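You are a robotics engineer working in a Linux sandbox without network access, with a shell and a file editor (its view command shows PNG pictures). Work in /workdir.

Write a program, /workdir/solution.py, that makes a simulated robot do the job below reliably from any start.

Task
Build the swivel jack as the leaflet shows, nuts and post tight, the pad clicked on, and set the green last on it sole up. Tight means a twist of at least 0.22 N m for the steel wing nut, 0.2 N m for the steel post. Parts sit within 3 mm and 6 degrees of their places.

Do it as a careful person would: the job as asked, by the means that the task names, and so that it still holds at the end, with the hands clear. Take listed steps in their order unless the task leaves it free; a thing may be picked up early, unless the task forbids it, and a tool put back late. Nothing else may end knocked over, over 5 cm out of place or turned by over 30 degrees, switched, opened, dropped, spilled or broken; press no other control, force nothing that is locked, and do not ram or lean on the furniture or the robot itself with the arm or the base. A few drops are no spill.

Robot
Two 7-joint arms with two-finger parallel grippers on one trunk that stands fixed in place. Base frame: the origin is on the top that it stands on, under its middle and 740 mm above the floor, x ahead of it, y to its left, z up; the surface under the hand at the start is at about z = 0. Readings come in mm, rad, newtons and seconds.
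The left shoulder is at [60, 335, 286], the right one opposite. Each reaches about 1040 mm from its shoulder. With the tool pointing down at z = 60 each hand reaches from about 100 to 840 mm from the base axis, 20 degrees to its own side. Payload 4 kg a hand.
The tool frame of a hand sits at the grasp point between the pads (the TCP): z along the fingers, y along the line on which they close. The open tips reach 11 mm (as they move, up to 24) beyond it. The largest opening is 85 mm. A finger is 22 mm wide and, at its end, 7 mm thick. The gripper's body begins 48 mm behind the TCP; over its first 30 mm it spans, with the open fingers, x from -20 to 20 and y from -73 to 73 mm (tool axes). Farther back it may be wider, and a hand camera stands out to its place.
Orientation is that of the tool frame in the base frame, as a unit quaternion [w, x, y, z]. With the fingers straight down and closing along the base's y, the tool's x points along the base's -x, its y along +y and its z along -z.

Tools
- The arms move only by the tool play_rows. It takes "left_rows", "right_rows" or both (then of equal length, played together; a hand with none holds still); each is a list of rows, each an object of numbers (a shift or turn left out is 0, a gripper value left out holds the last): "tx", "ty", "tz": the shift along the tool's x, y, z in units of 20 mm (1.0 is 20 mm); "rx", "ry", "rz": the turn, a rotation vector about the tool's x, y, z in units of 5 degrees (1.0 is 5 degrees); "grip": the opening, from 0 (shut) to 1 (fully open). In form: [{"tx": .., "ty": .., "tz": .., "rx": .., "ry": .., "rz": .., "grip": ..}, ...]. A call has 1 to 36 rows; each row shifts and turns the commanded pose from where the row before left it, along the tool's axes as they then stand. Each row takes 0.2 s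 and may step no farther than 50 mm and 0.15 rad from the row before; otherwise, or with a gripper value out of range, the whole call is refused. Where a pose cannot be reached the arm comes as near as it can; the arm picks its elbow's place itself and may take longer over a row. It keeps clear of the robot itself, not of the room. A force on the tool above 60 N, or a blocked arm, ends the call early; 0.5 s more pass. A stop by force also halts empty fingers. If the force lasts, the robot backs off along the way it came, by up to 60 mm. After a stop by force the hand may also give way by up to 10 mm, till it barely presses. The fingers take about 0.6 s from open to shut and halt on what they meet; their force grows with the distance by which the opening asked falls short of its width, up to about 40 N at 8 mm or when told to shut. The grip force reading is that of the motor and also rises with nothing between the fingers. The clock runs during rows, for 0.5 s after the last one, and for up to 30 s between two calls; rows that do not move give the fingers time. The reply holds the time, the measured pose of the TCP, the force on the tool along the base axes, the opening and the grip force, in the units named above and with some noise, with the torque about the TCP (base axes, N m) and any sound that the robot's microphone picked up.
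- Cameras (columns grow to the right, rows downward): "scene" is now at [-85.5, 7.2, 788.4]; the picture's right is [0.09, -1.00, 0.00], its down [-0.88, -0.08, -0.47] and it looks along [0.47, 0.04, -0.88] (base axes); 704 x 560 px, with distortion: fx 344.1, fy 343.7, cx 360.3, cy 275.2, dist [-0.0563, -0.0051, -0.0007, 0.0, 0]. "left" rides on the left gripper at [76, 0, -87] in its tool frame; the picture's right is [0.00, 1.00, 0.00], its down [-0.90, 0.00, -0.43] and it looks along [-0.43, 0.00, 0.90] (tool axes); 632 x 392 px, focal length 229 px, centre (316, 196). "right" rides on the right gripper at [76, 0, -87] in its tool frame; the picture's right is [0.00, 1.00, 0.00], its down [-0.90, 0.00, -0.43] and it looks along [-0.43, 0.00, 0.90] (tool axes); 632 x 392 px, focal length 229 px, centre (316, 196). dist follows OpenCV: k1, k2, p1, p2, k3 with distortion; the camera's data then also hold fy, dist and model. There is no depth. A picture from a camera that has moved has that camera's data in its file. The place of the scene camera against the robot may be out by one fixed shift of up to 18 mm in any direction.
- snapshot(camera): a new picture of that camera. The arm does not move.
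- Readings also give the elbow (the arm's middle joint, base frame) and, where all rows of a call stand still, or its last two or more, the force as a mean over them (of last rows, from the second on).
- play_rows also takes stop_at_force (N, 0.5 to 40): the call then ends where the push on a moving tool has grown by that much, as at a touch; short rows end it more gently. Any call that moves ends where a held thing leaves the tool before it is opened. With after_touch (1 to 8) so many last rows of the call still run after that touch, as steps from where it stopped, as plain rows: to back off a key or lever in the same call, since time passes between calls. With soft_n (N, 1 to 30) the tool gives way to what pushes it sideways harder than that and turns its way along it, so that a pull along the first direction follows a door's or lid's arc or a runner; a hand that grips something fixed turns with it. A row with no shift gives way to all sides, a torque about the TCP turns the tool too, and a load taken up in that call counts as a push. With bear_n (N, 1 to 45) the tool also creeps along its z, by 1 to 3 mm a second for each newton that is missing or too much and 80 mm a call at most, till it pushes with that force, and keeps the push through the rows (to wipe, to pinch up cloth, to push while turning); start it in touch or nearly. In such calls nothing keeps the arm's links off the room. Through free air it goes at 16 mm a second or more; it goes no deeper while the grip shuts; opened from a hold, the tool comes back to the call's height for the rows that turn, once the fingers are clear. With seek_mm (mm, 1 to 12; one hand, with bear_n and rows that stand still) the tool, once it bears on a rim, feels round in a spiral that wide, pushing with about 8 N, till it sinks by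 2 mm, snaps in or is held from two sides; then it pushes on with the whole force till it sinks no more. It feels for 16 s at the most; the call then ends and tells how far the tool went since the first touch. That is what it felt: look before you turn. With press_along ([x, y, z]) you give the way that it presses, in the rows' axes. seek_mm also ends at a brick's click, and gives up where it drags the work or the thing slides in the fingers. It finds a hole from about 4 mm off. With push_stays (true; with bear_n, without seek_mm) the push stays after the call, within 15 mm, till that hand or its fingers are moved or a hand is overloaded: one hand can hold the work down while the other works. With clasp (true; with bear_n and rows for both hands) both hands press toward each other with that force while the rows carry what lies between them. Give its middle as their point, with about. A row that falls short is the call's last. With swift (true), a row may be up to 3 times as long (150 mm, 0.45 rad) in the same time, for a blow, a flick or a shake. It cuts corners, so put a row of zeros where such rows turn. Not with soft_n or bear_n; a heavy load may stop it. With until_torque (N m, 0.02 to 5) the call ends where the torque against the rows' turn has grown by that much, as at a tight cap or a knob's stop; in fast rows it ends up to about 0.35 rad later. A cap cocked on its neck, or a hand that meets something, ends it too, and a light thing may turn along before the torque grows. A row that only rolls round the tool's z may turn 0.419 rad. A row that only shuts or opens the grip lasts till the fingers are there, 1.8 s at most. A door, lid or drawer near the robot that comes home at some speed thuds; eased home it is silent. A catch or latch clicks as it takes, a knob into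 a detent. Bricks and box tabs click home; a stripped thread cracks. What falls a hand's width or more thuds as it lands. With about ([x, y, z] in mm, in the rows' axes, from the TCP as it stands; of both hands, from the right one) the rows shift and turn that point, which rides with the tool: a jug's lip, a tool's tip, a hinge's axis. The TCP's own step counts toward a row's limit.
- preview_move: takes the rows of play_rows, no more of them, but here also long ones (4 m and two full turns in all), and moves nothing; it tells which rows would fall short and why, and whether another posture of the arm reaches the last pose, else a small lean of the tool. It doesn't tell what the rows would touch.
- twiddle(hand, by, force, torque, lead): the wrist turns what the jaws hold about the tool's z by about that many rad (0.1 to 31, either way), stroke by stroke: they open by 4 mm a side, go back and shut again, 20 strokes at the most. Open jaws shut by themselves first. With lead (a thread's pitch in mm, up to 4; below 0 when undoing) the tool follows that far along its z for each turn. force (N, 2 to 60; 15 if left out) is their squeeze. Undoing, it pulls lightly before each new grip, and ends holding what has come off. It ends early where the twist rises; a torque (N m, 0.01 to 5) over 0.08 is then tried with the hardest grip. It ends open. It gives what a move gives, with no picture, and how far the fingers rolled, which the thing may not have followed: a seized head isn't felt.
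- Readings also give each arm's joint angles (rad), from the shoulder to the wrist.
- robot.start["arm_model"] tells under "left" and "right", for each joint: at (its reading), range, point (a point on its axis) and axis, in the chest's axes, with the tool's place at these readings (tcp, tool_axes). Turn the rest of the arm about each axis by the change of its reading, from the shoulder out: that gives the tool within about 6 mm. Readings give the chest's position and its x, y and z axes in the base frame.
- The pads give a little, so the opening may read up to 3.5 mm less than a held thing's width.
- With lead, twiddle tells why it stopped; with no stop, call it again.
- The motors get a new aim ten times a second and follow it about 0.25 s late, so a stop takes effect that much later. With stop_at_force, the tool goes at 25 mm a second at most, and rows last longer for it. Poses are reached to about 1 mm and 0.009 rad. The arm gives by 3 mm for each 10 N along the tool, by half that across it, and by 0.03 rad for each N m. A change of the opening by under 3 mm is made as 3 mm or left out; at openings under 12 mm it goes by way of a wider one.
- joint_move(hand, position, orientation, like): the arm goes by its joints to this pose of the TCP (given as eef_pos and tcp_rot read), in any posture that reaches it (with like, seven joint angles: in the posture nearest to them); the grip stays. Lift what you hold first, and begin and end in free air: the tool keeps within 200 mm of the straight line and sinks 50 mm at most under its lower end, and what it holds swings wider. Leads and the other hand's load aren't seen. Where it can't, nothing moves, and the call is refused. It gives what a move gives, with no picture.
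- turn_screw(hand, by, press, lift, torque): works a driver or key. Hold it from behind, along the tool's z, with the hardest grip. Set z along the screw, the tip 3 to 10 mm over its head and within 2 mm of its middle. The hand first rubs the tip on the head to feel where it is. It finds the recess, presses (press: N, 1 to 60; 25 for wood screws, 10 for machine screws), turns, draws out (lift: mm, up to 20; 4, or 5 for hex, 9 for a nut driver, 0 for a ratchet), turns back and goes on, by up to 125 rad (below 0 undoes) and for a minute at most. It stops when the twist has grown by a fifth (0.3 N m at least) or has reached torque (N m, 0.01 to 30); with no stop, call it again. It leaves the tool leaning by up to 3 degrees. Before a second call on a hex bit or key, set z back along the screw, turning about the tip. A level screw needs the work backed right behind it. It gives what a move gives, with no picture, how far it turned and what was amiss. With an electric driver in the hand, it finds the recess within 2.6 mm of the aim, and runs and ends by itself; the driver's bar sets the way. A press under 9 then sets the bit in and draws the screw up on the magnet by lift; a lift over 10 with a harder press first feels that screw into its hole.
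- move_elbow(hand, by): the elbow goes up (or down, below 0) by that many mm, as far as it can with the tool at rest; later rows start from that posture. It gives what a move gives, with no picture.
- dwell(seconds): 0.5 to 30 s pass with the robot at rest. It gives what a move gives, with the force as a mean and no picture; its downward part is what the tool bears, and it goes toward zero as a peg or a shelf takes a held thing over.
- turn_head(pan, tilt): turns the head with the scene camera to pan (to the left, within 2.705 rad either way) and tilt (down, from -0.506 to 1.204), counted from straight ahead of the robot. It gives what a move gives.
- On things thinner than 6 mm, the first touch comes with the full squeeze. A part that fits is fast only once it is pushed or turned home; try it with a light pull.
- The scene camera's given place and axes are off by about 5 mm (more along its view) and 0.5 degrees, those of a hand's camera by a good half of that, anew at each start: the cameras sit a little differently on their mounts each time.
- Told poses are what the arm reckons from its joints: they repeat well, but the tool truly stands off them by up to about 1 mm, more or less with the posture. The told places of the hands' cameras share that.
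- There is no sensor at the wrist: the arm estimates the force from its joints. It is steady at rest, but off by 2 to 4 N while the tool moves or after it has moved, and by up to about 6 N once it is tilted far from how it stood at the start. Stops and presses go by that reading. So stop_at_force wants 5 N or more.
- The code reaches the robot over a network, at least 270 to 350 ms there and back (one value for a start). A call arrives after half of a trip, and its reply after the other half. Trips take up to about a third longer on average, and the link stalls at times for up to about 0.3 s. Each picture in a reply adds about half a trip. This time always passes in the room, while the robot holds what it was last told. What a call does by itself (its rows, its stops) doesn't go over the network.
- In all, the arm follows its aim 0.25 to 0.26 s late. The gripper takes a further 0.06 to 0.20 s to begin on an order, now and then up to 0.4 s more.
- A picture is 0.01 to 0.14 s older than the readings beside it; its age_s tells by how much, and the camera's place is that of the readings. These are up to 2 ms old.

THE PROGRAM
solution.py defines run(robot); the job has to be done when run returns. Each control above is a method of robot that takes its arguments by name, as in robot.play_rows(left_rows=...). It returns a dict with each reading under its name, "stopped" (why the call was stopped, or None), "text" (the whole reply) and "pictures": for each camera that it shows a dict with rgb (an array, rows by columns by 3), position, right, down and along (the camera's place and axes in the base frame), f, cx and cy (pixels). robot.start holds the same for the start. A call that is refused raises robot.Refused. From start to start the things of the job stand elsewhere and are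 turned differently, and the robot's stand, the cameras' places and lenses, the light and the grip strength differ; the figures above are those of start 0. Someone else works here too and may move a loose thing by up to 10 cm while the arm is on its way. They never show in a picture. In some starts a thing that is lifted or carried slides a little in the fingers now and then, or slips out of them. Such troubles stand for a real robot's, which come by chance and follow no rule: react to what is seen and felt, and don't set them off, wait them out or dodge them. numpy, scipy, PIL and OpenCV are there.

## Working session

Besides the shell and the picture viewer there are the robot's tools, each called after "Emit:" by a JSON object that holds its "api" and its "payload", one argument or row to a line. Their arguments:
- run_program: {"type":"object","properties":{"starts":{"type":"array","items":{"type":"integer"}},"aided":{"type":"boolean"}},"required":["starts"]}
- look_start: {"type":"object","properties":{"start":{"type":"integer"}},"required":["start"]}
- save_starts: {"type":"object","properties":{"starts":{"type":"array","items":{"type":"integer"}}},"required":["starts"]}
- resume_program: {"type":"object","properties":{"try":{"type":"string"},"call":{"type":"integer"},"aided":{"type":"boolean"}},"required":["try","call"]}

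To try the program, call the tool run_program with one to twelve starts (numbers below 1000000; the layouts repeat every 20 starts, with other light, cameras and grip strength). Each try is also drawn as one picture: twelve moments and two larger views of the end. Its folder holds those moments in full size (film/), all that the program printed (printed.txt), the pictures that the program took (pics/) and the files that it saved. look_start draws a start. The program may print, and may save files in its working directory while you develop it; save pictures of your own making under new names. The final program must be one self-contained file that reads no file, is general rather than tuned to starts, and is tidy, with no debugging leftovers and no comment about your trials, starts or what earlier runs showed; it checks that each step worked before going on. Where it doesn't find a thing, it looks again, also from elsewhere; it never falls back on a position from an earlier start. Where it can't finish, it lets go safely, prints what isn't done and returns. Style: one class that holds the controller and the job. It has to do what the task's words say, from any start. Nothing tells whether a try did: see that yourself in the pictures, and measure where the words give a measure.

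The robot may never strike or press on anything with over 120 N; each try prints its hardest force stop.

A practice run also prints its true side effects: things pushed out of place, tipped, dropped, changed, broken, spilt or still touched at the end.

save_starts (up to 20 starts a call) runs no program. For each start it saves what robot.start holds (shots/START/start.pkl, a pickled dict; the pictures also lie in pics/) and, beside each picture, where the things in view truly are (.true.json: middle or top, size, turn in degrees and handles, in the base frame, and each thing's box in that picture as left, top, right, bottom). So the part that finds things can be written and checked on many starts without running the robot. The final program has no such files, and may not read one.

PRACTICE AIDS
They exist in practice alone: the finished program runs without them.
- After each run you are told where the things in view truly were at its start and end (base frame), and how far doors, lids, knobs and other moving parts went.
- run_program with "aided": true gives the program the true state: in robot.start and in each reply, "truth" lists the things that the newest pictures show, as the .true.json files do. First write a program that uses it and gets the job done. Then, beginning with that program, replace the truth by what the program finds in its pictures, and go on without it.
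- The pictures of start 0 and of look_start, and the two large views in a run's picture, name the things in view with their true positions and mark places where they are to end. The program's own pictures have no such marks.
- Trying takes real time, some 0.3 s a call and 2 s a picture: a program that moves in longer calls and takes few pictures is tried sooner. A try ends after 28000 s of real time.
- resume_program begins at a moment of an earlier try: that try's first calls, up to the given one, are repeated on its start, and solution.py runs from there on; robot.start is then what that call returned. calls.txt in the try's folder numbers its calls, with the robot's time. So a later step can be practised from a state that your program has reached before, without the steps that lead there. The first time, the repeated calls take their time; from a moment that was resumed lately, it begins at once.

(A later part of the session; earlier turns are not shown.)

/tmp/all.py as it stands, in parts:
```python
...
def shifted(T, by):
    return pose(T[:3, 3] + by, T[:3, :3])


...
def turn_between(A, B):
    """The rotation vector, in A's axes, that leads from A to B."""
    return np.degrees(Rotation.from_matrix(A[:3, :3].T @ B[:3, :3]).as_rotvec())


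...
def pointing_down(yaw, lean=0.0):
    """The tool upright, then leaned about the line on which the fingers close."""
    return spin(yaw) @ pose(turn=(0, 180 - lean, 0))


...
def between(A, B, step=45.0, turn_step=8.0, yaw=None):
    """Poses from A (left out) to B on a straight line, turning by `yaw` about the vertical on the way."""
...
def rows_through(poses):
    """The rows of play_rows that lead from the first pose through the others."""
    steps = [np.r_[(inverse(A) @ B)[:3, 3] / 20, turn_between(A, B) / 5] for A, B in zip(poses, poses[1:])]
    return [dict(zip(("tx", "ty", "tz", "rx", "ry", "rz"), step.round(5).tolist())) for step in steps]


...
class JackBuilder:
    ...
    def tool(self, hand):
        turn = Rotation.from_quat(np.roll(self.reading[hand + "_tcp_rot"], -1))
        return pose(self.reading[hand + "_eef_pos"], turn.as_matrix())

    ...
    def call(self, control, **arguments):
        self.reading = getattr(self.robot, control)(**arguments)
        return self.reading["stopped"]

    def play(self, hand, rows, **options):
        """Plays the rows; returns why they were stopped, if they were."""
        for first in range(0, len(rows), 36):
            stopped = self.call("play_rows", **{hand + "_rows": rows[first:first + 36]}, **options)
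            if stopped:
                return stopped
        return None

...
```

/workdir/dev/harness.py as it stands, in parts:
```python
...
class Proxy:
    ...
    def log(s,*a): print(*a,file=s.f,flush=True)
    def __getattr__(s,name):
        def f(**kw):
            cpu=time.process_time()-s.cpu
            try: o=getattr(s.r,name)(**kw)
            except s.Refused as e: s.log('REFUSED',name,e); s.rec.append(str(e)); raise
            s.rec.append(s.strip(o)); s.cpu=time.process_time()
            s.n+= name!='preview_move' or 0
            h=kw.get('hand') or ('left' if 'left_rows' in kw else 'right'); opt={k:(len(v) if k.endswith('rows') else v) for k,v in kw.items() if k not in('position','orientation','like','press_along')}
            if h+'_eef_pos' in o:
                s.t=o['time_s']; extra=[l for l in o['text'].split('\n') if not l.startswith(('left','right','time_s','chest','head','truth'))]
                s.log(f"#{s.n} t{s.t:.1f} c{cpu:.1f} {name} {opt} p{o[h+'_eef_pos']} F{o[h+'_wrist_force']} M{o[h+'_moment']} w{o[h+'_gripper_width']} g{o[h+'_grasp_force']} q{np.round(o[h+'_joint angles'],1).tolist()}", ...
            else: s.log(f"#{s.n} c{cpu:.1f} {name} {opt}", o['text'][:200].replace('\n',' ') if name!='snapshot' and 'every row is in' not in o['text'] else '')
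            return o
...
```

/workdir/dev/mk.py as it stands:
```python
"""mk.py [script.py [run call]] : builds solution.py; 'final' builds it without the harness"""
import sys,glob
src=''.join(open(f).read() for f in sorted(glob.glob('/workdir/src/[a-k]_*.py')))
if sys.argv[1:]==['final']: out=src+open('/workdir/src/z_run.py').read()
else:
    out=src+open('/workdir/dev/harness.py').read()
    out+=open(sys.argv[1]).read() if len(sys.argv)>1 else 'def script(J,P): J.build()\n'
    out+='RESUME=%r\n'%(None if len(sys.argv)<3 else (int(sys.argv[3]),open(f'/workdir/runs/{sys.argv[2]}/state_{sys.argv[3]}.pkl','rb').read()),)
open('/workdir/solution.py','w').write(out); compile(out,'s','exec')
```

```bash
cd /workdir; ls runs/010_start0 runs/010_start0/pics | head -80; cut -c1-260 runs/010_start0/log.txt; head -20 runs/010_start0/calls.txt
```

```text
runs/010_start0:
calls.txt
film
film.png
log.txt
pics
printed.txt
replies.pkl
solution.py
state_22.pkl
state_35.pkl
state_48.pkl
state_61.pkl
state_73.pkl

runs/010_start0/pics:
000_left.json
000_left.png
000_right.json
000_right.png
000_scene.json
000_scene.png
007_right.json
007_right.png
010_right.json
010_right.png
014_right.json
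014_right.png
017_right.json
017_right.png
021_right.json
021_right.png
027_left.json
027_left.png
031_left.json
031_left.png
034_left.json
034_left.png
038_left.json
038_left.png
042_left.json
042_left.png
046_left.json
046_left.png
056_left.json
056_left.png
062_left.json
062_left.png
066_left.json
066_left.png
075_left.json
075_left.png
081_left.json
081_left.png
084_left.json
084_left.png
093_left.json
093_left.png
099_left.json
099_left.png
103_left.json
103_left.png
111_left.json
111_left.png
#0 c0.1 preview_move {'left_rows': 27} 
#1 t6.6 c0.0 play_rows {'left_rows': 27} p[399.5, 560.2, 289.9] F[0.4, 1.0, 0.6] M[-0.15, 0.21, 0.2] w85.2 g0.1 q[-0.5, 0.3, 0.1, 1.6, -0.0, 1.3, 0.3] 
#1 c0.0 preview_move {'right_rows': 28} 
#2 t13.4 c0.0 play_rows {'right_rows': 28} p[338.0, -201.8, 202.6] F[-1.4, 0.5, 1.4] M[-0.08, -0.19, -0.01] w85.2 g0.1 q[1.3, -0.1, 0.6, 2.4, 0.5, 0.6, -1.0] 
#3 c0.0 snapshot {'camera': 'right'} 
#3 c0.0 preview_move {'right_rows': 8} 
#4 t17.1 c0.0 play_rows {'right_rows': 8} p[64.8, -170.3, 202.6] F[-0.9, -0.8, 1.3] M[0.12, -0.12, 0.09] w85.2 g0.1 q[1.5, -0.0, -0.5, 2.3, 0.3, 1.1, -2.6] 
#5 c0.0 snapshot {'camera': 'right'} 
#5 c0.0 preview_move {'right_rows': 16} 
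#6 t23.2 c0.0 play_rows {'right_rows': 16} p[256.4, -28.8, 152.3] F[-1.6, 0.3, 1.0] M[-0.2, -0.28, 0.0] w85.2 g0.0 q[1.2, 0.2, 0.5, 2.3, -0.8, 0.5, 1.4] 
#7 c0.0 snapshot {'camera': 'right'} 
#7 c0.0 preview_move {'right_rows': 15} 
#8 t28.2 c0.0 play_rows {'right_rows': 15} p[203.0, 57.8, 196.1] F[-0.5, 0.0, 0.7] M[-0.08, -0.22, -0.03] w85.2 g0.1 q[2.0, 0.6, 1.1, 1.8, -0.6, 1.1, -0.6] 
#9 c0.0 snapshot {'camera': 'right'} 
#9 c0.0 preview_move {'right_rows': 12} 
#10 t32.4 c0.0 play_rows {'right_rows': 12} p[260.5, 73.2, 167.8] F[-1.8, 0.3, 1.3] M[-0.2, -0.38, 0.03] w85.2 g0.1 q[1.9, 0.8, 1.4, 1.7, -0.8, 1.3, -1.8] 
#11 c0.0 snapshot {'camera': 'right'} 
#11 c0.3 preview_move {'right_rows': 18} 
#12 t38.7 c0.0 play_rows {'right_rows': 18} p[399.6, -558.5, 289.9] F[-0.7, 0.3, 0.1] M[-0.21, -0.12, 0.07] w85.2 g0.1 q[1.9, -0.3, 2.4, 1.6, 0.2, 1.3, 0.1] 
#12 c0.0 preview_move {'left_rows': 8} 
#13 t41.8 c0.0 play_rows {'left_rows': 8} p[397.6, 290.4, 215.3] F[0.3, 2.3, 0.0] M[-0.24, 0.14, 0.08] w85.2 g0.0 q[-0.1, 0.2, -0.2, 2.0, 0.0, 1.0, -0.2] 
#14 c0.0 snapshot {'camera': 'left'} 
#14 c0.0 preview_move {'left_rows': 6} 
#15 t44.9 c0.0 play_rows {'left_rows': 6} p[217.6, 291.2, 215.7] F[-0.4, 1.4, -0.3] M[-0.14, 0.07, 0.12] w85.2 g0.0 q[-0.1, -0.3, -0.2, 2.4, -0.1, 1.0, -0.1] 
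#16 c0.0 snapshot {'camera': 'left'} 
#16 c0.0 preview_move {'left_rows': 13} 
#17 t49.3 c0.0 play_rows {'left_rows': 13} p[249.7, 65.0, 168.2] F[-0.4, 2.0, -1.0] M[-0.42, 0.02, 0.26] w85.2 g0.2 q[0.4, 0.3, -0.6, 2.1, 0.2, 0.8, 0.3] 
#18 c0.0 snapshot {'camera': 'left'} 
#18 c0.0 preview_move {'left_rows': 15} 
#19 t54.1 c0.0 play_rows {'left_rows': 15} p[271.8, 31.0, 183.0] F[0.1, -0.6, 0.0] M[0.09, -0.03, 0.13] w85.2 g0.1 q[1.0, 0.2, -0.3, 2.1, 0.6, 0.8, -1.7] 
#20 c0.0 snapshot {'camera': 'left'} 
#20 c0.0 preview_move {'left_rows': 12} 
#21 t58.3 c0.0 play_rows {'left_rows': 12} p[244.3, -36.9, 151.7] F[-1.6, 1.8, 0.3] M[-0.11, -0.05, 0.01] w85.2 g0.1 q[1.2, 0.6, -0.0, 1.6, 0.2, 1.3, -2.8] 
#22 c0.0 snapshot {'camera': 'left'} 
    spot  -> None <swivel arm [419.3 101.8  12.1  -0.   -0.  105.3] s0.48> <spindle foot [253.5 256.4  14.6  -1.5  -0.   89.5] s0.26> <saddle [447.1 -74.3  12.1   0.    0.   -1.9] s0.22> <pad [ 419.9 -250.9   15.5    0.1    1.4   -2.8] s0.36> <spacer [ 234.  -
    survey  -> None 
===== survey  done at call 22 t 58.3
#22 c7.6 preview_move {'left_rows': 19} 
#23 t71.5 c0.0 play_rows {'left_rows': 18} p[290.3, 386.0, 104.0] F[0.1, 2.4, -1.9] M[-0.36, 0.12, 0.28] w85.2 g0.1 q[-0.7, 0.4, -0.7, 2.3, 0.4, 0.8, -0.2] 
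#24 c0.0 snapshot {'camera': 'left'} 
    confirm <spindle foot [256.6 256.   12.1   0.   -0.   89.7] s0.25> . -> True by [ 3.1 -0.4 -2.5]
    confirm <washer [277.  431.7  20.1  -0.   -0.    2.8] s0.47> . -> True by [ 0.  -0.1 -0. ]
    confirm <washer [227.5 431.7  20.1   0.   -0.    3.8] s0.43> . -> True by [ 0.4  0.  -0. ]
    confirm <index block [287.8 386.4  11.4  -0.2  -0.6  84.6] s0.52> . -> True by [-0.2  0.4 -0.7]
    approach <index block [287.8 386.4  11.4  -0.2  -0.6  84.6] s0.52> . -> <plan left c0.7 at[289.5 386.1  39.2] lean12 slant12 open42> 
#25 t74.5 c0.5 play_rows {'left_rows': 1} p[290.3, 386.2, 104.1] F[0.0, 2.4, -2.0] M[-0.43, 0.13, 0.3] w42.4 g0.0 q[-0.7, 0.4, -0.7, 2.3, 0.4, 0.8, -0.2] 
#26 t78.2 c0.0 play_rows {'left_rows': 14, 'stop_at_force': 9} p[289.6, 386.0, 39.3] F[0.0, 2.8, 0.4] M[-0.41, 0.21, 0.19] w42.4 g0.0 q[-0.5, 0.6, -0.5, 2.3, 0.6, 0.6, -0.4] 
#27 t79.7 c0.0 play_rows {'left_rows': 1} p[289.6, 386.0, 39.2] F[0.6, 2.3, -0.8] M[-0.26, 0.33, 0.05] w24.0 g39.9 q[-0.5, 0.6, -0.5, 2.3, 0.6, 0.6, -0.4] 
#28 t81.1 c0.0 play_rows {'left_rows': 3} p[289.8, 386.2, 80.0] F[0.4, 2.2, -3.4] M[-0.3, 0.18, 0.24] w24.0 g39.7 q[-0.6, 0.5, -0.6, 2.3, 0.5, 0.7, -0.3] 
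    take <index block [287.8 386.4  11.4  -0.2  -0.6  84.6] s0.52> <plan left c0.7 at[289.5 386.1  39.2] lean12 slant12 open42> -> True 
#28 c0.0 preview_move {'left_rows': 12} 
#29 t85.3 c0.0 play_rows {'left_rows': 11} p[256.0, 42.8, 101.3] F[-0.7, 1.8, -1.4] M[-0.21, 0.0, 0.18] w24.0 g39.8 q[0.3, 0.6, -0.7, 2.0, 0.3, 0.8, -1.2] 
#30 c0.0 snapshot {'camera': 'left'} 
    regard left . -> True moved [-0.2  2.3  0.1] turn [ 0.  -0.4  0.1] sup 0.53
    refit  -> None bed [-1.2  1.3 -0.9] yaw-0.07 sup0.34
    aim left . [254.3  41.4  22.1  -0.   -0.   89.9] -> [ 255.1   45.    49.  -179.1    0.2   18.2] 
#31 t88.3 c0.0 play_rows {'left_rows': 4} p[254.0, 43.4, 64.7] F[-0.2, 1.4, -2.0] M[-0.25, 0.06, 0.21] w24.0 g39.6 q[0.4, 0.7, -0.6, 2.0, 0.3, 0.7, -1.2] 
#32 t90.9 c0.0 play_rows {'left_rows': 7, 'stop_at_force': 10} p[256.0, 45.2, 51.3] F[0.3, 1.9, 0.4] M[-0.21, 0.05, 0.12] w24.0 g39.4 q[0.4, 0.7, -0.6, 2.0, 0.4, 0.6, -1.2] stopped in row 7 (left hand): the force on the tool changed by as much as was asked; th
    lower left [ 255.1   45.    49.  -179.1    0.2   18.2] 12 0.70 -> 2.33 
#33 t92.3 c0.0 play_rows {'left_rows': 1} p[256.0, 45.2, 51.2] F[0.4, 1.8, -0.6] M[-0.23, 0.17, 0.12] w33.2 g0.0 q[0.4, 0.7, -0.6, 2.0, 0.4, 0.6, -1.2] 
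#34 t93.9 c0.0 play_rows {'left_rows': 3} p[255.2, 45.3, 108.3] F[0.4, 1.2, -0.7] M[-0.18, 0.26, 0.02] w33.2 g0.1 q[0.3, 0.6, -0.7, 2.0, 0.3, 0.8, -1.2] 
#35 c0.0 snapshot {'camera': 'left'} 
    refit  -> None bed [-0.2 -0.1 -0.1] yaw0.10 sup0.39 index block [-1.  -0.  -2.4] yaw0.02 sup0.54
    seated <index block [253.   42.7  21.1   0.    0.   90. ] s0.52> left [253.   42.7  21.2   0.   -0.   89.8] -> True 
    fit_part index block . -> <index block [253.   42.7  21.1   0.    0.   90. ] s0.52> 
===== fit_part index block done at call 35 t 93.9
#35 c0.2 preview_move {'left_rows': 7} 
#36 t97.1 c0.0 play_rows {'left_rows': 6} p[253.5, 256.3, 101.3] F[0.2, 1.6, -1.1] M[-0.16, 0.21, 0.34] w85.2 g0.0 q[-0.3, 0.4, -0.7, 2.4, 0.3, 0.7, -0.7] 
#37 c0.0 snapshot {'camera': 'left'} 
    confirm <spindle foot [256.3 255.4  10.6  -0.2  -0.7  90.1] s0.33> . -> True by [-0.3 -0.6 -1.5]
    approach <spindle foot [256.3 255.4  10.6  -0.2  -0.7  90.1] s0.33> . -> <plan left c1.6 at[253.2 255.3  35.9] lean12 slant11 open70> 
#38 t99.0 c0.1 play_rows {'left_rows': 1} p[253.9, 256.2, 101.2] F[0.3, 2.0, -1.3] M[-0.28, 0.19, 0.32] w70.4 g0.0 q[-0.3, 0.4, -0.7, 2.4, 0.3, 0.7, -0.7] 
#39 t102.9 c0.0 play_rows {'left_rows': 15, 'stop_at_force': 9} p[254.0, 255.4, 36.8] F[0.4, 0.9, -0.2] M[-0.13, 0.32, 0.25] w70.4 g0.0 q[-0.1, 0.6, -0.5, 2.4, 0.5, 0.4, -0.9] 
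#40 t104.8 c0.0 play_rows {'left_rows': 1} p[253.9, 255.7, 36.9] F[-1.0, 1.0, 1.5] M[-0.16, -0.02, 0.23] w52.0 g39.5 q[-0.1, 0.6, -0.5, 2.4, 0.5, 0.4, -0.9] 
#41 t106.4 c0.0 play_rows {'left_rows': 3} p[253.7, 255.6, 77.0] F[0.4, 1.7, -6.1] M[-0.17, 0.1, 0.21] w52.0 g39.6 q[-0.2, 0.5, -0.6, 2.4, 0.4, 0.6, -0.7] 
    take <spindle foot [256.3 255.4  10.6  -0.2  -0.7  90.1] s0.33> <plan left c1.6 at[253.2 255.3  35.9] lean12 slant11 open70> -> True 
#41 c0.0 preview_move {'left_rows': 5} 
#42 t108.6 c0.0 play_rows {'left_rows': 4} p[250.3, 129.3, 113.0] F[-1.4, 1.6, -6.2] M[-0.2, -0.22, 0.26] w52.0 g39.5 q[0.1, 0.5, -0.7, 2.2, 0.2, 0.8, -1.0] 
#43 c0.0 snapshot {'camera': 'left'} 
    regard left . -> True moved [ 0.1  1.1 -0.1] turn [ 0.1  0.1 -0.1] sup 0.38
    refit  -> None bed [ 0.3 -0.   0.2] yaw-0.03 sup0.35
    aim left . [253.  130.6  21.1   0.    0.   89.9] -> [251.1 131.7  47.6 178.9  -0.3 -19. ] 
#44 t110.9 c0.0 play_rows {'left_rows': 4} p[251.3, 132.7, 75.9] F[-0.8, 1.3, -6.5] M[-0.28, -0.01, 0.19] w52.0 g40.1 q[0.2, 0.6, -0.7, 2.2, 0.3, 0.6, -1.0] 
#45 t113.8 c0.0 play_rows {'left_rows': 10, 'stop_at_force': 10} p[251.6, 132.4, 48.7] F[-1.0, 0.4, -1.3] M[-0.04, 0.23, 0.13] w52.0 g40.0 q[0.2, 0.6, -0.6, 2.2, 0.4, 0.6, -1.1] 
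    lower left [251.1 131.7  47.6 178.9  -0.3 -19. ] 26 0.70 -> 1.12 
#46 t115.7 c0.0 play_rows {'left_rows': 1} p[251.6, 132.5, 48.7] F[-0.3, 1.6, -0.5] M[-0.28, 0.2, 0.13] w61.6 g0.0 q[0.2, 0.6, -0.6, 2.2, 0.4, 0.6, -1.1] 
#47 t117.3 c0.0 play_rows {'left_rows': 4} p[251.5, 131.8, 118.6] F[-0.1, 0.0, -0.5] M[-0.2, -0.09, -0.09] w61.6 g0.0 q[0.1, 0.5, -0.8, 2.2, 0.2, 0.8, -1.0] 
#48 c0.0 snapshot {'camera': 'left'} 
    refit  -> None bed [-0.2 -0.2  0. ] yaw-0.01 sup0.36 spindle foot [-0.9 -1.2 -1.1] yaw0.18 sup0.32
    seated <spindle foot [253.  130.2  21.4  -0.    0.   90.1] s0.33> left [253.3 130.5  21.3  -0.    0.   89.9] -> True 
    fit_part spindle foot . -> <spindle foot [253.  130.2  21.4  -0.    0.   90.1] s0.33> 
===== fit_part spindle foot done at call 48 t 117.3
#48 c0.3 preview_move {'left_rows': 10} 
#49 t121.3 c0.0 play_rows {'left_rows': 9} p[281.6, 431.8, 108.6] F[0.3, 0.8, -0.9] M[-0.23, 0.03, 0.18] w85.2 g0.0 q[-0.8, 0.4, -0.6, 2.2, 0.4, 0.8, -0.1] 
#50 c0.0 snapshot {'camera': 'left'} 
    confirm <washer [277.1 431.9  20.1   0.   -0.    2.9] s0.51> . -> True by [ 0.1  0.3 -0. ]
    confirm <washer [227.6 432.   20.1   0.   -0.    2.3] s0.49> . -> True by [ 0.1  0.3 -0. ]
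    approach <washer [277.1 431.9  20.1   0.   -0.    2.9] s0.51> . -> <plan left c1.8 at[280.5 431.9  44.1] lean12 slant12 open40> 
#51 t123.6 c0.3 play_rows {'left_rows': 1} p[281.2, 431.3, 108.2] F[-0.3, 2.7, -0.9] M[-0.48, 0.1, 0.28] w40.4 g0.1 q[-0.8, 0.4, -0.6, 2.2, 0.4, 0.8, -0.1] 
#52 t127.3 c0.0 play_rows {'left_rows': 14, 'stop_at_force': 9} p[279.7, 432.0, 44.0] F[-0.1, 0.5, -0.4] M[-0.11, 0.15, 0.03] w40.4 g0.2 q[-0.7, 0.6, -0.5, 2.3, 0.6, 0.6, -0.2] 
#53 t128.6 c0.0 play_rows {'left_rows': 1} p[280.0, 433.0, 44.2] F[0.7, 3.4, -0.4] M[-0.07, 0.19, 0.1] w22.0 g40.0 q[-0.7, 0.6, -0.5, 2.3, 0.6, 0.6, -0.3] 
#54 t130.2 c0.0 play_rows {'left_rows': 3} p[279.8, 431.6, 84.7] F[0.7, 2.1, 0.0] M[-0.27, 0.14, 0.14] w22.0 g39.9 q[-0.8, 0.5, -0.6, 2.3, 0.5, 0.7, -0.1] 
    take <washer [277.1 431.9  20.1   0.   -0.    2.9] s0.51> <plan left c1.8 at[280.5 431.9  44.1] lean12 slant12 open40> -> True 
#54 c0.0 preview_move {'left_rows': 9} 
#55 t133.8 c0.0 play_rows {'left_rows': 8} p[203.7, 131.1, 110.8] F[-0.4, 2.5, 0.3] M[-0.39, 0.17, 0.06] w22.0 g39.8 q[0.2, 0.4, -0.8, 2.3, 0.2, 0.7, -1.1] 
#56 c0.0 snapshot {'camera': 'left'} 
    regard left . -> True moved [0.4 2.2 0. ] turn [ 0.   0.4 -0. ] sup 0.55
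    refit  -> None bed [ 1.1 -0.1  0.2] yaw-0.23 sup0.49
    aim left . [200.2 130.4  31.4   0.   -0.   -0.1] -> [ 204.2  132.7   55.8 -178.9    0.1   19.4] 
#57 t136.1 c0.0 play_rows {'left_rows': 4} p[203.5, 133.3, 75.1] F[0.6, 1.3, -1.2] M[-0.32, 0.27, 0.22] w22.0 g40.0 q[0.3, 0.5, -0.7, 2.3, 0.3, 0.6, -1.1] 
#58 t138.4 c0.0 play_rows {'left_rows': 7, 'stop_at_force': 10} p[205.1, 132.2, 59.8] F[0.3, 2.4, 3.5] M[-0.31, 0.0, 0.24] w22.0 g39.9 q[0.3, 0.6, -0.6, 2.3, 0.3, 0.5, -1.1] 
    lower left [ 204.2  132.7   55.8 -178.9    0.1   19.4] 16 -3.05 -> 4.05 
#59 t140.8 c0.0 play_rows {'left_rows': 1} p[204.2, 132.2, 59.8] F[-0.1, 1.5, -0.5] M[-0.26, 0.14, 0.19] w30.8 g0.1 q[0.3, 0.6, -0.6, 2.3, 0.3, 0.5, -1.1] 
#60 t142.5 c0.0 play_rows {'left_rows': 4} p[204.1, 132.3, 119.7] F[-1.6, 1.7, -1.6] M[-0.25, -0.06, 0.23] w30.8 g0.0 q[0.2, 0.4, -0.8, 2.3, 0.2, 0.7, -1.0] 
#61 c0.0 snapshot {'camera': 'left'} 
    refit  -> None bed [ 0.1  0.1 -0.1] yaw0.03 sup0.48 washer [-1.6  0.4 -4.1] yaw0.07 sup0.55
    seated <washer [200.9 130.5  31.4   0.    0.   -0.1] s0.51> left [201.5 130.5  31.5   0.    0.   -0.1] -> True 
    fit_part washer . -> <washer [200.9 130.5  31.4   0.    0.   -0.1] s0.51> 
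===== fit_part washer done at call 61 t 142.5
#61 c0.2 preview_move {'left_rows': 9} 
#62 t146.1 c0.0 play_rows {'left_rows': 8} p[230.8, 432.0, 108.1] F[-0.1, 0.2, -0.2] M[-0.27, 0.14, 0.12] w84.8 g0.1 q[-0.9, 0.3, -0.6, 2.4, 0.4, 0.7, 0.0] 
#63 c0.0 snapshot {'camera': 'left'} 
    confirm <washer [227.6 432.1  20.1  -0.   -0.   11.3] s0.57> . -> True by [ 0.   0.2 -0. ]
    approach <washer [227.6 432.1  20.1  -0.   -0.   11.3] s0.57> . -> <plan left c2.1 at[230.9 432.1  44.1] lean12 slant12 open40> 
#64 t148.3 c0.3 play_rows {'left_rows': 1} p[231.1, 431.8, 108.2] F[0.2, 0.3, -0.1] M[-0.3, 0.15, 0.12] w40.4 g0.1 q[-0.9, 0.3, -0.6, 2.4, 0.4, 0.7, 0.0] 
#65 t152.0 c0.0 play_rows {'left_rows': 14, 'stop_at_force': 9} p[231.0, 432.2, 44.6] F[0.1, 2.3, -0.9] M[-0.45, 0.3, 0.25] w40.4 g0.1 q[-0.7, 0.5, -0.4, 2.5, 0.6, 0.5, -0.2] 
#66 t153.5 c0.0 play_rows {'left_rows': 1} p[231.2, 432.6, 45.0] F[1.0, 3.8, 1.1] M[-0.29, 0.18, 0.3] w22.0 g39.4 q[-0.7, 0.5, -0.4, 2.5, 0.6, 0.5, -0.2] 
#67 t154.9 c0.0 play_rows {'left_rows': 3} p[230.9, 431.5, 84.6] F[0.5, 1.0, -0.8] M[-0.14, 0.26, -0.01] w22.0 g39.6 q[-0.8, 0.4, -0.5, 2.4, 0.5, 0.6, -0.1] 
    take <washer [227.6 432.1  20.1  -0.   -0.   11.3] s0.57> <plan left c2.1 at[230.9 432.1  44.1] lean12 slant12 open40> -> True 
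#67 c0.0 preview_move {'left_rows': 9} 
#68 t158.6 c0.0 play_rows {'left_rows': 8} p[310.7, 131.7, 111.9] F[1.2, 2.0, -0.5] M[-0.42, 0.37, 0.12] w22.0 g39.6 q[0.1, 0.6, -0.7, 2.0, 0.3, 0.9, -0.9] 
#69 c0.0 snapshot {'camera': 'left'} 
    regard left . -> True moved [-0.1  2.1  0. ] turn [ 0.   0.3 -0. ] sup 0.64
    refit  -> None bed [-1.6  0.2  0.1] yaw0.22 sup0.43
    aim left . [307.6 130.1  31.4   0.   -0.   -0.3] -> [ 309.6  132.6   56.4 -178.9    0.4   19.2] 
#70 t161.5 c0.0 play_rows {'left_rows': 4} p[310.9, 131.5, 75.4] F[1.5, 1.0, 0.7] M[-0.17, 0.32, 0.14] w22.0 g39.7 q[0.1, 0.6, -0.6, 2.1, 0.3, 0.7, -0.9] 
#71 t163.7 c0.0 play_rows {'left_rows': 7, 'stop_at_force': 10} p[311.5, 130.3, 76.9] F[3.2, -0.8, 12.2] M[-0.26, 0.39, 0.33] w0.0 g30.1 q[0.1, 0.6, -0.6, 2.1, 0.3, 0.7, -0.9] stopped in row 7 (left hand): the force on the tool changed by as much as was asked;
    lower left [ 309.6  132.6   56.4 -178.9    0.4   19.2] 16 -3.05 -> 20.47 
#72 t164.8 c0.0 play_rows {'left_rows': 1} p[311.2, 131.0, 77.0] F[2.5, -1.1, 7.5] M[-0.22, 0.41, 0.3] w0.0 g29.7 q[0.1, 0.6, -0.6, 2.1, 0.3, 0.7, -0.9] 
#73 t171.4 c0.0 play_rows {'left_rows': 3, 'bear_n': 12, 'seek_mm': 4} p[312.6, 129.3, 72.6] F[0.9, 1.3, -0.6] M[-0.1, 0.12, 0.16] w0.0 g28.8 q[0.1, 0.6, -0.6, 2.1, 0.3, 0.7, -0.9] the left tool went since the first touch: [1.7, -1.7, -4.4] stopped in row 3 (l
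    feel_in left [ 309.6  132.6   56.4 -178.9    0.4   19.2] -> 16.17 
Traceback (most recent call last):
  File "solution.py", line 1287, in run
    script(J,P)
    ~~~~~~^^^^^
  File "solution.py", line 1292, in script
    def script(J,P): J.build()
                     ~~~~~~~^^
  File "solution.py", line 1221, in build
    self.fit_part("washer", self.place_on(self.bed, SPINDLE, y, 20, 16, drop=3))
    ~~~~~~~~~~~~~^^^^^^^^^^^^^^^^^^^^^^^^^^^^^^^^^^^^^^^^^^^^^^^^^^^^^^^^^^^^^^^
  File "solution.py", line 1269, in f
    r=g(*a,**k); extra=''
  File "solution.py", line 1208, in fit_part
    raise RuntimeError("stuck")
RuntimeError: stuck

end 73 cpu 11.026224087
1 0.3 s preview_move
2 6.6 s play_rows
3 7.0 s preview_move
4 13.4 s play_rows
5 13.8 s snapshot
6 14.3 s preview_move
7 17.1 s play_rows
8 17.4 s snapshot
9 18.0 s preview_move
10 23.2 s play_rows
11 23.6 s snapshot
12 24.1 s preview_move
13 28.2 s play_rows
14 28.6 s snapshot
15 29.1 s preview_move
16 32.4 s play_rows
17 32.7 s snapshot
18 33.5 s preview_move
19 38.7 s play_rows
20 39.1 s preview_move
```

View /workdir/runs/010_start0/film.png

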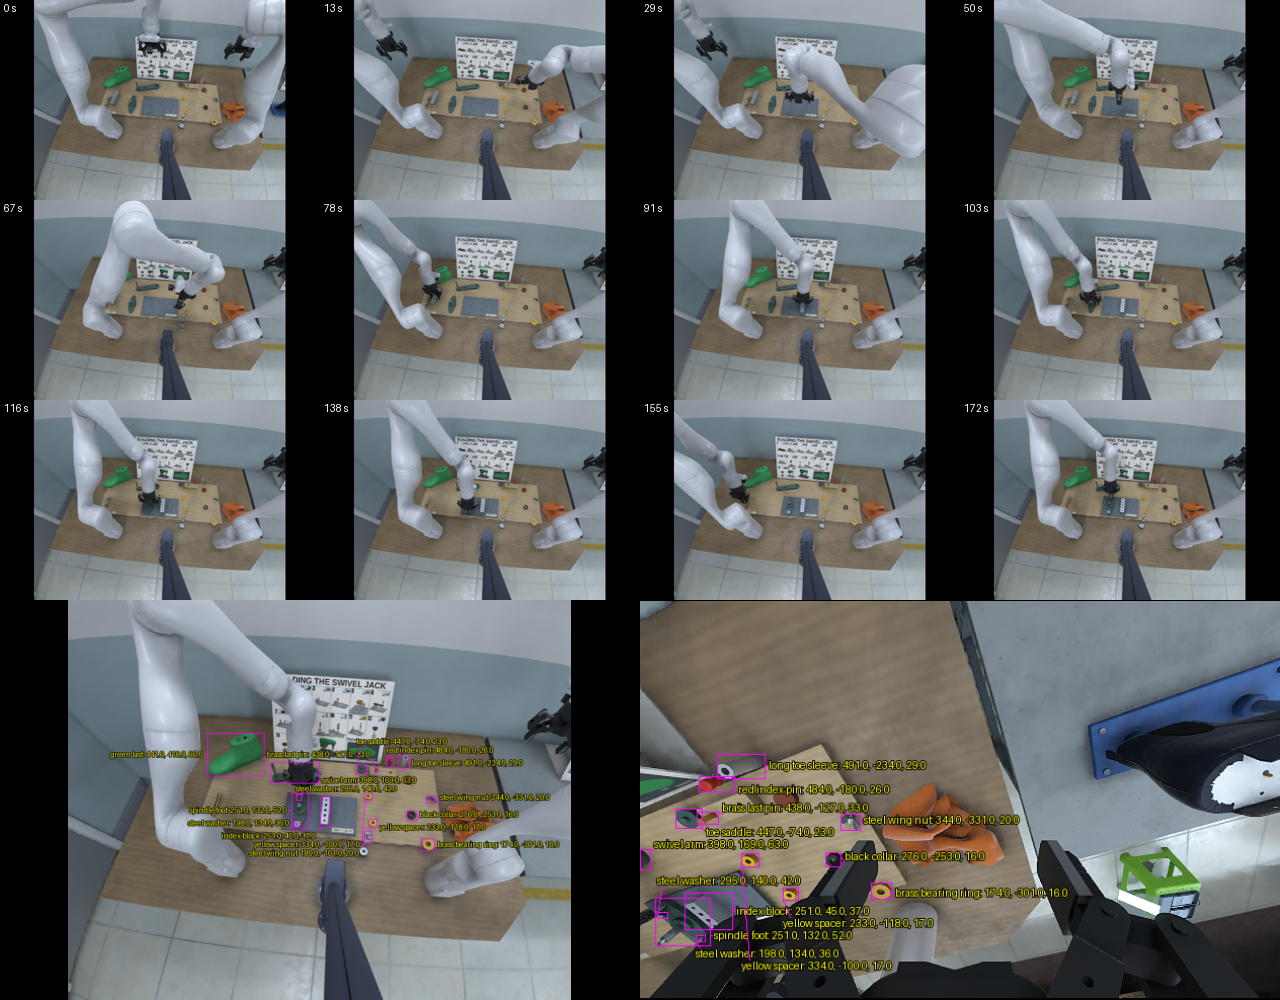

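```bash
cd /workdir; python3 - <<'E'
s=open('dev/harness.py').read()
s=s.replace("s.n+= name!='preview_move' or 0","s.n+=1; s.rec[-1]['kw']=kw; s.rec[-1]['name']=name")
s=s.replace("s.log('REFUSED',name,e); s.rec.append(str(e)); raise","s.n+=1; s.log('REFUSED',name,e); s.rec.append(str(e)); raise")
s=s.replace("            else: s.log(","            elif name!='preview_move' or 'every row is in' not in o['text']: s.log(")
open('dev/harness.py','w').write(s)
E
cat > dev/s_pos.py <<'E'
def script(J,P):
    h='left'; C=[J.tool(h)]
    def go(tag,way,**o):
        rows=rows_through([C[0],*way]); J.play(h,rows,**o); C[0]=way[-1]
        P.log('   >>',tag,'err',J.tool(h)[:3,3]-C[0][:3,3],'rot',C[0][:3,:3]@turn_between(C[0],J.tool(h)))
    def by(tag,d,step=10,**o): go(tag,between(C[0],shifted(C[0],d),step),**o)
    for at,yaw,lean in (((305,130,170),160,12),((200,130,170),110,0),((250,-10,200),180,-24)):
        go('far',between(C[0],shifted(pointing_down(yaw,lean),at),40,8))
        for i in range(2): by('zero',(0,0,0))
        by('down30 fast',(0,0,-30),12)
        by('zero',(0,0,0))
        for i in range(3): by('down5',(0,0,-5),2.5)
        by('down5 saf',(0,0,-5),2.5,stop_at_force=10)
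        by('down2 saf',(0,0,-2),1,stop_at_force=10)
        by('x.5',(.5,0,0)); by('x.5',(.5,0,0)); by('x-.5 down3',(-.5,0,-3),1.5); by('y.5 down3',(0,.5,-3),1.5); by('y-1',(0,-1,0))
        J.call('dwell',seconds=2); P.log('   >> dwell',J.tool(h)[:3,3]-C[0][:3,3])
        by('up10',(0,0,10),5); by('down10',(0,0,-10),5); by('up10',(0,0,10),5); by('down10',(0,0,-10),2)
        go('hold3',[C[0]]*3)
E
python3 dev/mk.py dev/s_pos.py
```

```text
(no output)
```

Emit:
{"api": "run_program", "payload": {
  "starts": [0]
}}

```text
start 0: the program ran to its end; ended at 92 s after 63 calls; force stops 0; side effects: none; picture: runs/011_start0/film.png
truly, at the start (base frame, mm): spindle foot middle [253.0, 258.0, 40.0], turned -90.0 degrees; steel washer middle [223.0, 435.0, 22.0], turned -90.0 degrees; steel washer middle [273.0, 435.0, 22.0], turned -90.0 degrees; index block middle [284.0, 389.0, 25.0], turned 85.0 degrees; brass bearing ring middle [174.0, -301.0, 16.0], turned -48.0 degrees; swivel arm middle [398.0, 169.0, 63.0], turned 105.0 degrees; black collar middle [276.0, -253.0, 16.0], turned 170.0 degrees; brass last pin middle [438.0, -127.0, 33.0], turned -90.0 degrees; red index pin middle [484.0, -180.0, 26.0], turned 165.0 degrees; long toe sleeve middle [491.0, -234.0, 29.0], turned 31.0 degrees; yellow spacer middle [233.0, -118.0, 17.0], turned -162.0 degrees; yellow spacer middle [334.0, -100.0, 17.0], turned -7.0 degrees; toe saddle middle [447.0, -74.0, 23.0], turned -14.0 degrees; green last middle [441.0, 410.0, 66.0], turned 121.0 degrees; steel wing nut middle [184.0, -101.0, 21.0], turned 176.0 degrees; steel wing nut middle [342.0, -334.0, 21.0], turned -126.0 degrees
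truly, at the end (base frame, mm): spindle foot middle [253.0, 258.0, 40.0], turned -90.0 degrees; steel washer middle [223.0, 435.0, 22.0], turned -90.0 degrees; steel washer middle [273.0, 435.0, 22.0], turned -90.0 degrees; index block middle [284.0, 389.0, 25.0], turned 85.0 degrees; brass bearing ring middle [174.0, -301.0, 16.0], turned -48.0 degrees; swivel arm middle [398.0, 169.0, 63.0], turned 105.0 degrees; black collar middle [276.0, -253.0, 16.0], turned 170.0 degrees; brass last pin middle [438.0, -127.0, 33.0], turned -90.0 degrees; red index pin middle [484.0, -180.0, 26.0], turned 165.0 degrees; long toe sleeve middle [491.0, -234.0, 29.0], turned 31.0 degrees; yellow spacer middle [233.0, -118.0, 17.0], turned -162.0 degrees; yellow spacer middle [334.0, -100.0, 17.0], turned -7.0 degrees; toe saddle middle [447.0, -74.0, 23.0], turned -14.0 degrees; green last middle [441.0, 410.0, 66.0], turned 121.0 degrees; steel wing nut middle [184.0, -101.0, 21.0], turned 176.0 degrees; steel wing nut middle [342.0, -334.0, 21.0], turned -126.0 degrees
```

```bash
cd /workdir; grep -A1 '^#' runs/011_start0/log.txt | grep -v '^--' | paste - - | sed -E 's/^(#[0-9]+ t[0-9.]+).* (F\[[^]]*\]).* (q\[[^]]*\]).*>>/\1 \2 \3/' | cut -c1-200
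```

```text
#1 t5.1 F[-0.7, 1.7, -0.9] q[0.5, 0.4, -0.2, 1.9, 0.0, 1.0, -0.3] far err [-0.1  0.1  0.1] rot [0.  0.1 0.2]
#2 t6.2 F[-0.9, 1.9, -1.0] q[0.5, 0.4, -0.2, 1.9, 0.0, 1.0, -0.3] zero err [-0.1  0.1  0.1] rot [-0.  0. -0.]
#3 t7.2 F[-0.8, 1.6, -1.0] q[0.5, 0.4, -0.2, 1.9, 0.0, 1.0, -0.3] zero err [-0.1  0.1  0.1] rot [-0.  0. -0.]
#4 t8.7 F[-0.4, 0.9, -1.1] q[0.5, 0.4, -0.2, 2.0, 0.0, 0.9, -0.3] down30 fast err [-0.1  0.3 -0.3] rot [ 0.   0.1 -0. ]
#5 t9.7 F[-0.2, 0.9, -1.3] q[0.5, 0.4, -0.2, 2.0, 0.0, 0.9, -0.3] zero err [0.  0.2 0.1] rot [-0.  0. -0.]
#6 t11.0 F[-0.6, 1.2, -0.1] q[0.5, 0.4, -0.2, 2.0, 0.0, 0.9, -0.3] down5 err [-0.2  0.2  0.2] rot [ 0.   0.1 -0. ]
#7 t12.2 F[-0.7, 1.9, -0.9] q[0.5, 0.4, -0.2, 2.0, 0.0, 0.9, -0.3] down5 err [-0.4  0.4  0.3] rot [-0.  0. -0.]
#8 t13.5 F[0.6, 2.1, -1.8] q[0.5, 0.4, -0.2, 2.0, 0.0, 0.9, -0.3] down5 err [-0.1  0.   0.1] rot [ 0.   0.1 -0. ]
#9 t14.8 F[0.2, 3.2, -1.2] q[0.5, 0.4, -0.2, 2.0, 0.0, 0.9, -0.3] down5 saf err [ 0.1  0.  -0.2] rot [-0.  0. -0.]
#10 t16.0 F[0.8, 1.6, 0.4] q[0.5, 0.5, -0.2, 2.0, 0.0, 0.9, -0.3] down2 saf err [0.2 0.2 0.1] rot [-0.  0. -0.]
#11 t17.1 F[0.8, 1.8, 0.5] q[0.5, 0.5, -0.2, 2.0, 0.0, 0.9, -0.3] x.5 err [-0.3  0.3  0.1] rot [-0.  0. -0.]
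#12 t18.1 F[-0.4, 1.9, 0.8] q[0.5, 0.5, -0.2, 2.0, 0.0, 0.9, -0.3] x.5 err [0.1 0.4 0.2] rot [-0.  0. -0.]
#13 t19.6 F[-1.2, 1.5, -0.2] q[0.5, 0.5, -0.2, 2.0, 0.0, 0.9, -0.3] x-.5 down3 err [-0.2  0.   0.5] rot [ 0.   0.1 -0. ]
#14 t21.1 F[0.2, 0.6, 0.1] q[0.5, 0.5, -0.2, 2.0, 0.0, 0.9, -0.3] y.5 down3 err [-0.2  0.5 -0.2] rot [ 0.   0.1 -0. ]
#15 t22.2 F[0.5, 0.9, 0.2] q[0.5, 0.5, -0.2, 2.0, 0.0, 0.9, -0.3] y-1 err [ 0.1  0.6 -0.1] rot [-0.  0. -0.]
#16 t25.0 F[0.0, 0.1, 0.0] q[0.7, 0.5, 1.2, 1.6, -0.5, 1.4, -2.6] dwell [ 0.   0.7 -0.2]
#17 t26.3 F[-0.5, 1.7, -0.3] q[0.5, 0.4, -0.2, 2.0, 0.0, 0.9, -0.3] up10 err [-0.1  0.3  0.6] rot [-0.  0. -0.]
#18 t27.6 F[0.5, 1.4, 0.1] q[0.5, 0.5, -0.2, 2.0, 0.0, 0.9, -0.3] down10 err [-0.4  0.4  0.2] rot [ 0.   0.1 -0. ]
#19 t28.8 F[0.8, 2.3, -0.7] q[0.5, 0.4, -0.2, 2.0, 0.0, 0.9, -0.3] up10 err [0.2 0.5 0.8] rot [-0.  0. -0.]
#20 t30.7 F[0.3, 1.2, -1.0] q[0.5, 0.5, -0.2, 2.0, 0.0, 0.9, -0.3] down10 err [ 0.  -0.3  0.2] rot [ 0.   0.1 -0. ]
#21 t32.1 F[0.4, 1.3, -0.9] q[0.5, 0.5, -0.2, 2.0, 0.0, 0.9, -0.3] hold3 err [ 0.  -0.3  0.3] rot [-0.  0. -0.]
#22 t34.6 F[0.0, 1.7, -1.2] q[0.5, 0.1, -0.4, 2.3, 0.1, 0.8, 0.2] far err [-0.1 -0.5 -0.1] rot [ 0.3 -0.  -0. ]
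#23 t35.7 F[0.2, 1.7, -1.0] q[0.5, 0.1, -0.4, 2.3, 0.1, 0.8, 0.2] zero err [ 0.2 -0.6 -0.4] rot [0.3 0.2 0.1]
#24 t36.8 F[0.3, 1.6, -1.2] q[0.5, 0.1, -0.4, 2.3, 0.1, 0.8, 0.2] zero err [ 0.2 -0.6 -0.4] rot [0.3 0.2 0.1]
#25 t38.2 F[0.0, 0.1, -0.4] q[0.6, 0.2, -0.4, 2.4, 0.1, 0.6, 0.1] down30 fast err [0.  0.  0.2] rot [0.4 0.3 0.1]
#26 t39.3 F[0.3, 0.2, -0.3] q[0.6, 0.2, -0.4, 2.4, 0.1, 0.6, 0.1] zero err [0.  0.  0.1] rot [0.2 0.1 0.1]
#27 t40.5 F[0.6, 0.2, -0.4] q[0.6, 0.2, -0.4, 2.4, 0.1, 0.6, 0.1] down5 err [ 0.  -0.3  0.2] rot [0.2 0.1 0.1]
#28 t41.8 F[0.5, 1.8, -0.4] q[0.6, 0.2, -0.4, 2.4, 0.1, 0.6, 0.1] down5 err [0.2 0.  0.3] rot [0.2 0.1 0.1]
#29 t43.1 F[-0.2, 0.9, -1.0] q[0.6, 0.2, -0.4, 2.4, 0.2, 0.6, 0.1] down5 err [-0.2 -0.1  0.4] rot [0.2 0.1 0.1]
#30 t44.3 F[0.7, 1.9, 0.8] q[0.6, 0.2, -0.4, 2.4, 0.2, 0.6, 0.1] down5 saf err [ 0.3  0.3 -0.1] rot [0.2 0.1 0.1]
#31 t45.6 F[0.3, 2.0, -0.1] q[0.6, 0.2, -0.4, 2.4, 0.2, 0.6, 0.1] down2 saf err [0.4 0.1 0.2] rot [0.2 0.1 0.1]
#32 t46.7 F[0.3, 2.0, 0.0] q[0.6, 0.2, -0.4, 2.4, 0.2, 0.6, 0.1] x.5 err [-0.1  0.1  0.3] rot [0.2 0.1 0.1]
#33 t47.7 F[1.2, 1.4, -0.1] q[0.6, 0.2, -0.4, 2.4, 0.2, 0.6, 0.1] x.5 err [0.4 0.2 0.3] rot [0.2 0.1 0.1]
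#34 t49.2 F[0.1, 1.3, -0.6] q[0.6, 0.2, -0.4, 2.4, 0.2, 0.5, 0.1] x-.5 down3 err [ 0.2 -0.2 -0.1] rot [0.2 0.1 0.1]
#35 t50.6 F[0.1, 0.3, -0.5] q[0.6, 0.3, -0.4, 2.4, 0.2, 0.5, 0.1] y.5 down3 err [0.2 0.2 0.1] rot [0.2 0.1 0.1]
#36 t51.7 F[0.4, 1.3, 0.4] q[0.6, 0.3, -0.4, 2.4, 0.2, 0.5, 0.0] y-1 err [0.6 0.  0.2] rot [0.2 0.1 0.1]
#37 t54.6 F[0.0, 0.1, 0.0] q[0.7, 0.5, 1.2, 1.6, -0.5, 1.4, -2.6] dwell [0.5 0.1 0.2]
#38 t55.9 F[0.5, 0.8, 0.3] q[0.6, 0.2, -0.4, 2.4, 0.2, 0.6, 0.1] up10 err [-0.5  0.2  0.1] rot [0.2 0.1 0.1]
#39 t57.1 F[0.6, 1.2, -0.1] q[0.6, 0.3, -0.4, 2.4, 0.2, 0.5, 0.0] down10 err [-0.1 -0.1 -0.2] rot [0.2 0.3 0.1]
#40 t58.4 F[-0.6, 2.4, -0.5] q[0.6, 0.2, -0.4, 2.4, 0.2, 0.6, 0.1] up10 err [-0.4  0.3  0. ] rot [0.2 0.1 0.1]
#41 t60.2 F[0.0, 0.7, 0.2] q[0.6, 0.3, -0.4, 2.4, 0.2, 0.5, 0.0] down10 err [-0.1  0.1 -0.3] rot [0.2 0.1 0.1]
#42 t61.7 F[0.2, 0.7, 0.3] q[0.6, 0.3, -0.4, 2.4, 0.2, 0.5, 0.0] hold3 err [ 0.  -0.1 -0.1] rot [0.2 0.1 0.1]
#43 t65.0 F[-0.2, 0.7, -0.2] q[1.4, 0.3, 0.0, 2.0, 0.6, 0.8, -1.8] far err [-0.1 -0.4  0.1] rot [-0.1 -0.2  0.3]
#44 t66.0 F[0.0, -0.1, 1.6] q[1.4, 0.3, 0.0, 2.0, 0.6, 0.8, -1.8] zero err [-0.3  0.7  0.1] rot [-0.  -0.2  0.2]
#45 t67.1 F[-0.1, -0.1, 1.5] q[1.4, 0.3, 0.0, 2.0, 0.6, 0.8, -1.8] zero err [-0.3  0.7  0. ] rot [-0.  -0.2  0.2]
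#46 t68.5 F[0.3, -0.3, -0.6] q[1.4, 0.3, 0.0, 2.1, 0.6, 0.8, -1.8] down30 fast err [-0.2  0.2 -0.2] rot [-0.  -0.2  0.2]
#47 t69.6 F[0.3, -0.5, -0.6] q[1.4, 0.3, 0.0, 2.1, 0.6, 0.8, -1.8] zero err [-0.3  0.4  0.1] rot [-0.  -0.2  0.2]
#48 t70.8 F[0.2, -0.5, -0.6] q[1.4, 0.3, 0.0, 2.1, 0.6, 0.7, -1.9] down5 err [-0.4  0.5 -0.2] rot [-0.  -0.2  0.2]
#49 t72.1 F[-1.3, -0.5, 0.2] q[1.4, 0.3, 0.0, 2.1, 0.6, 0.7, -1.9] down5 err [-0.3  0.5 -0.3] rot [-0.  -0.2  0.2]
#50 t73.3 F[0.8, -0.5, -0.7] q[1.4, 0.4, 0.0, 2.1, 0.6, 0.7, -1.9] down5 err [-0.3  0.7  0.3] rot [-0.  -0.2  0.2]
#51 t74.6 F[0.7, -0.4, 1.5] q[1.4, 0.4, 0.0, 2.1, 0.6, 0.7, -1.9] down5 saf err [-0.2  0.6  0.3] rot [-0.  -0.2  0.2]
#52 t75.8 F[0.5, -1.1, 1.3] q[1.4, 0.4, 0.0, 2.1, 0.7, 0.7, -1.9] down2 saf err [0.  0.4 0.1] rot [-0.  -0.2  0.2]
#53 t76.9 F[1.1, -0.9, 0.7] q[1.4, 0.4, 0.0, 2.1, 0.7, 0.7, -1.9] x.5 err [0.5 0.5 0.4] rot [-0.  -0.2  0.2]
#54 t78.0 F[1.0, -1.0, 0.8] q[1.4, 0.4, 0.0, 2.1, 0.7, 0.7, -1.9] x.5 err [-0.1  0.5  0.3] rot [-0.  -0.2  0.2]
#55 t79.5 F[1.5, -1.3, 0.0] q[1.4, 0.4, 0.1, 2.1, 0.7, 0.7, -1.9] x-.5 down3 err [0.3 0.3 0.3] rot [-0.  -0.2  0.2]
#56 t81.0 F[1.6, -1.1, -0.7] q[1.4, 0.4, 0.1, 2.1, 0.7, 0.7, -1.9] y.5 down3 err [0.4 0.9 0.2] rot [-0.  -0.2  0.2]
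#57 t82.0 F[1.2, -1.5, -0.2] q[1.4, 0.4, 0.1, 2.1, 0.7, 0.7, -1.9] y-1 err [0.3 0.7 0.5] rot [-0.  -0.2  0.2]
#58 t84.9 F[0.0, 0.2, -0.1] q[0.7, 0.5, 1.2, 1.6, -0.5, 1.4, -2.6] dwell [0.3 0.8 0.4]
#59 t86.1 F[0.4, 0.1, 0.1] q[1.4, 0.4, 0.0, 2.1, 0.6, 0.7, -1.9] up10 err [-0.4  0.6  0.7] rot [-0.  -0.2  0.2]
#60 t87.4 F[-1.0, -0.5, 0.0] q[1.4, 0.4, 0.1, 2.1, 0.7, 0.7, -1.9] down10 err [-0.3  0.6 -0.2] rot [-0.  -0.2  0.2]
#61 t88.7 F[-1.0, 0.2, 0.6] q[1.4, 0.4, 0.0, 2.1, 0.6, 0.7, -1.9] up10 err [0.1 0.7 0.4] rot [-0.  -0.2  0.2]
#62 t90.5 F[0.9, -1.0, 1.0] q[1.4, 0.4, 0.1, 2.1, 0.7, 0.7, -1.9] down10 err [ 0.2  0.8 -0.2] rot [-0.  -0.2  0.2]
#63 t92.0 F[0.9, -1.1, 1.0] q[1.4, 0.4, 0.1, 2.1, 0.7, 0.7, -1.9] hold3 err [0.2 0.6 0.1] rot [-0.  -0.2  0.2]
```

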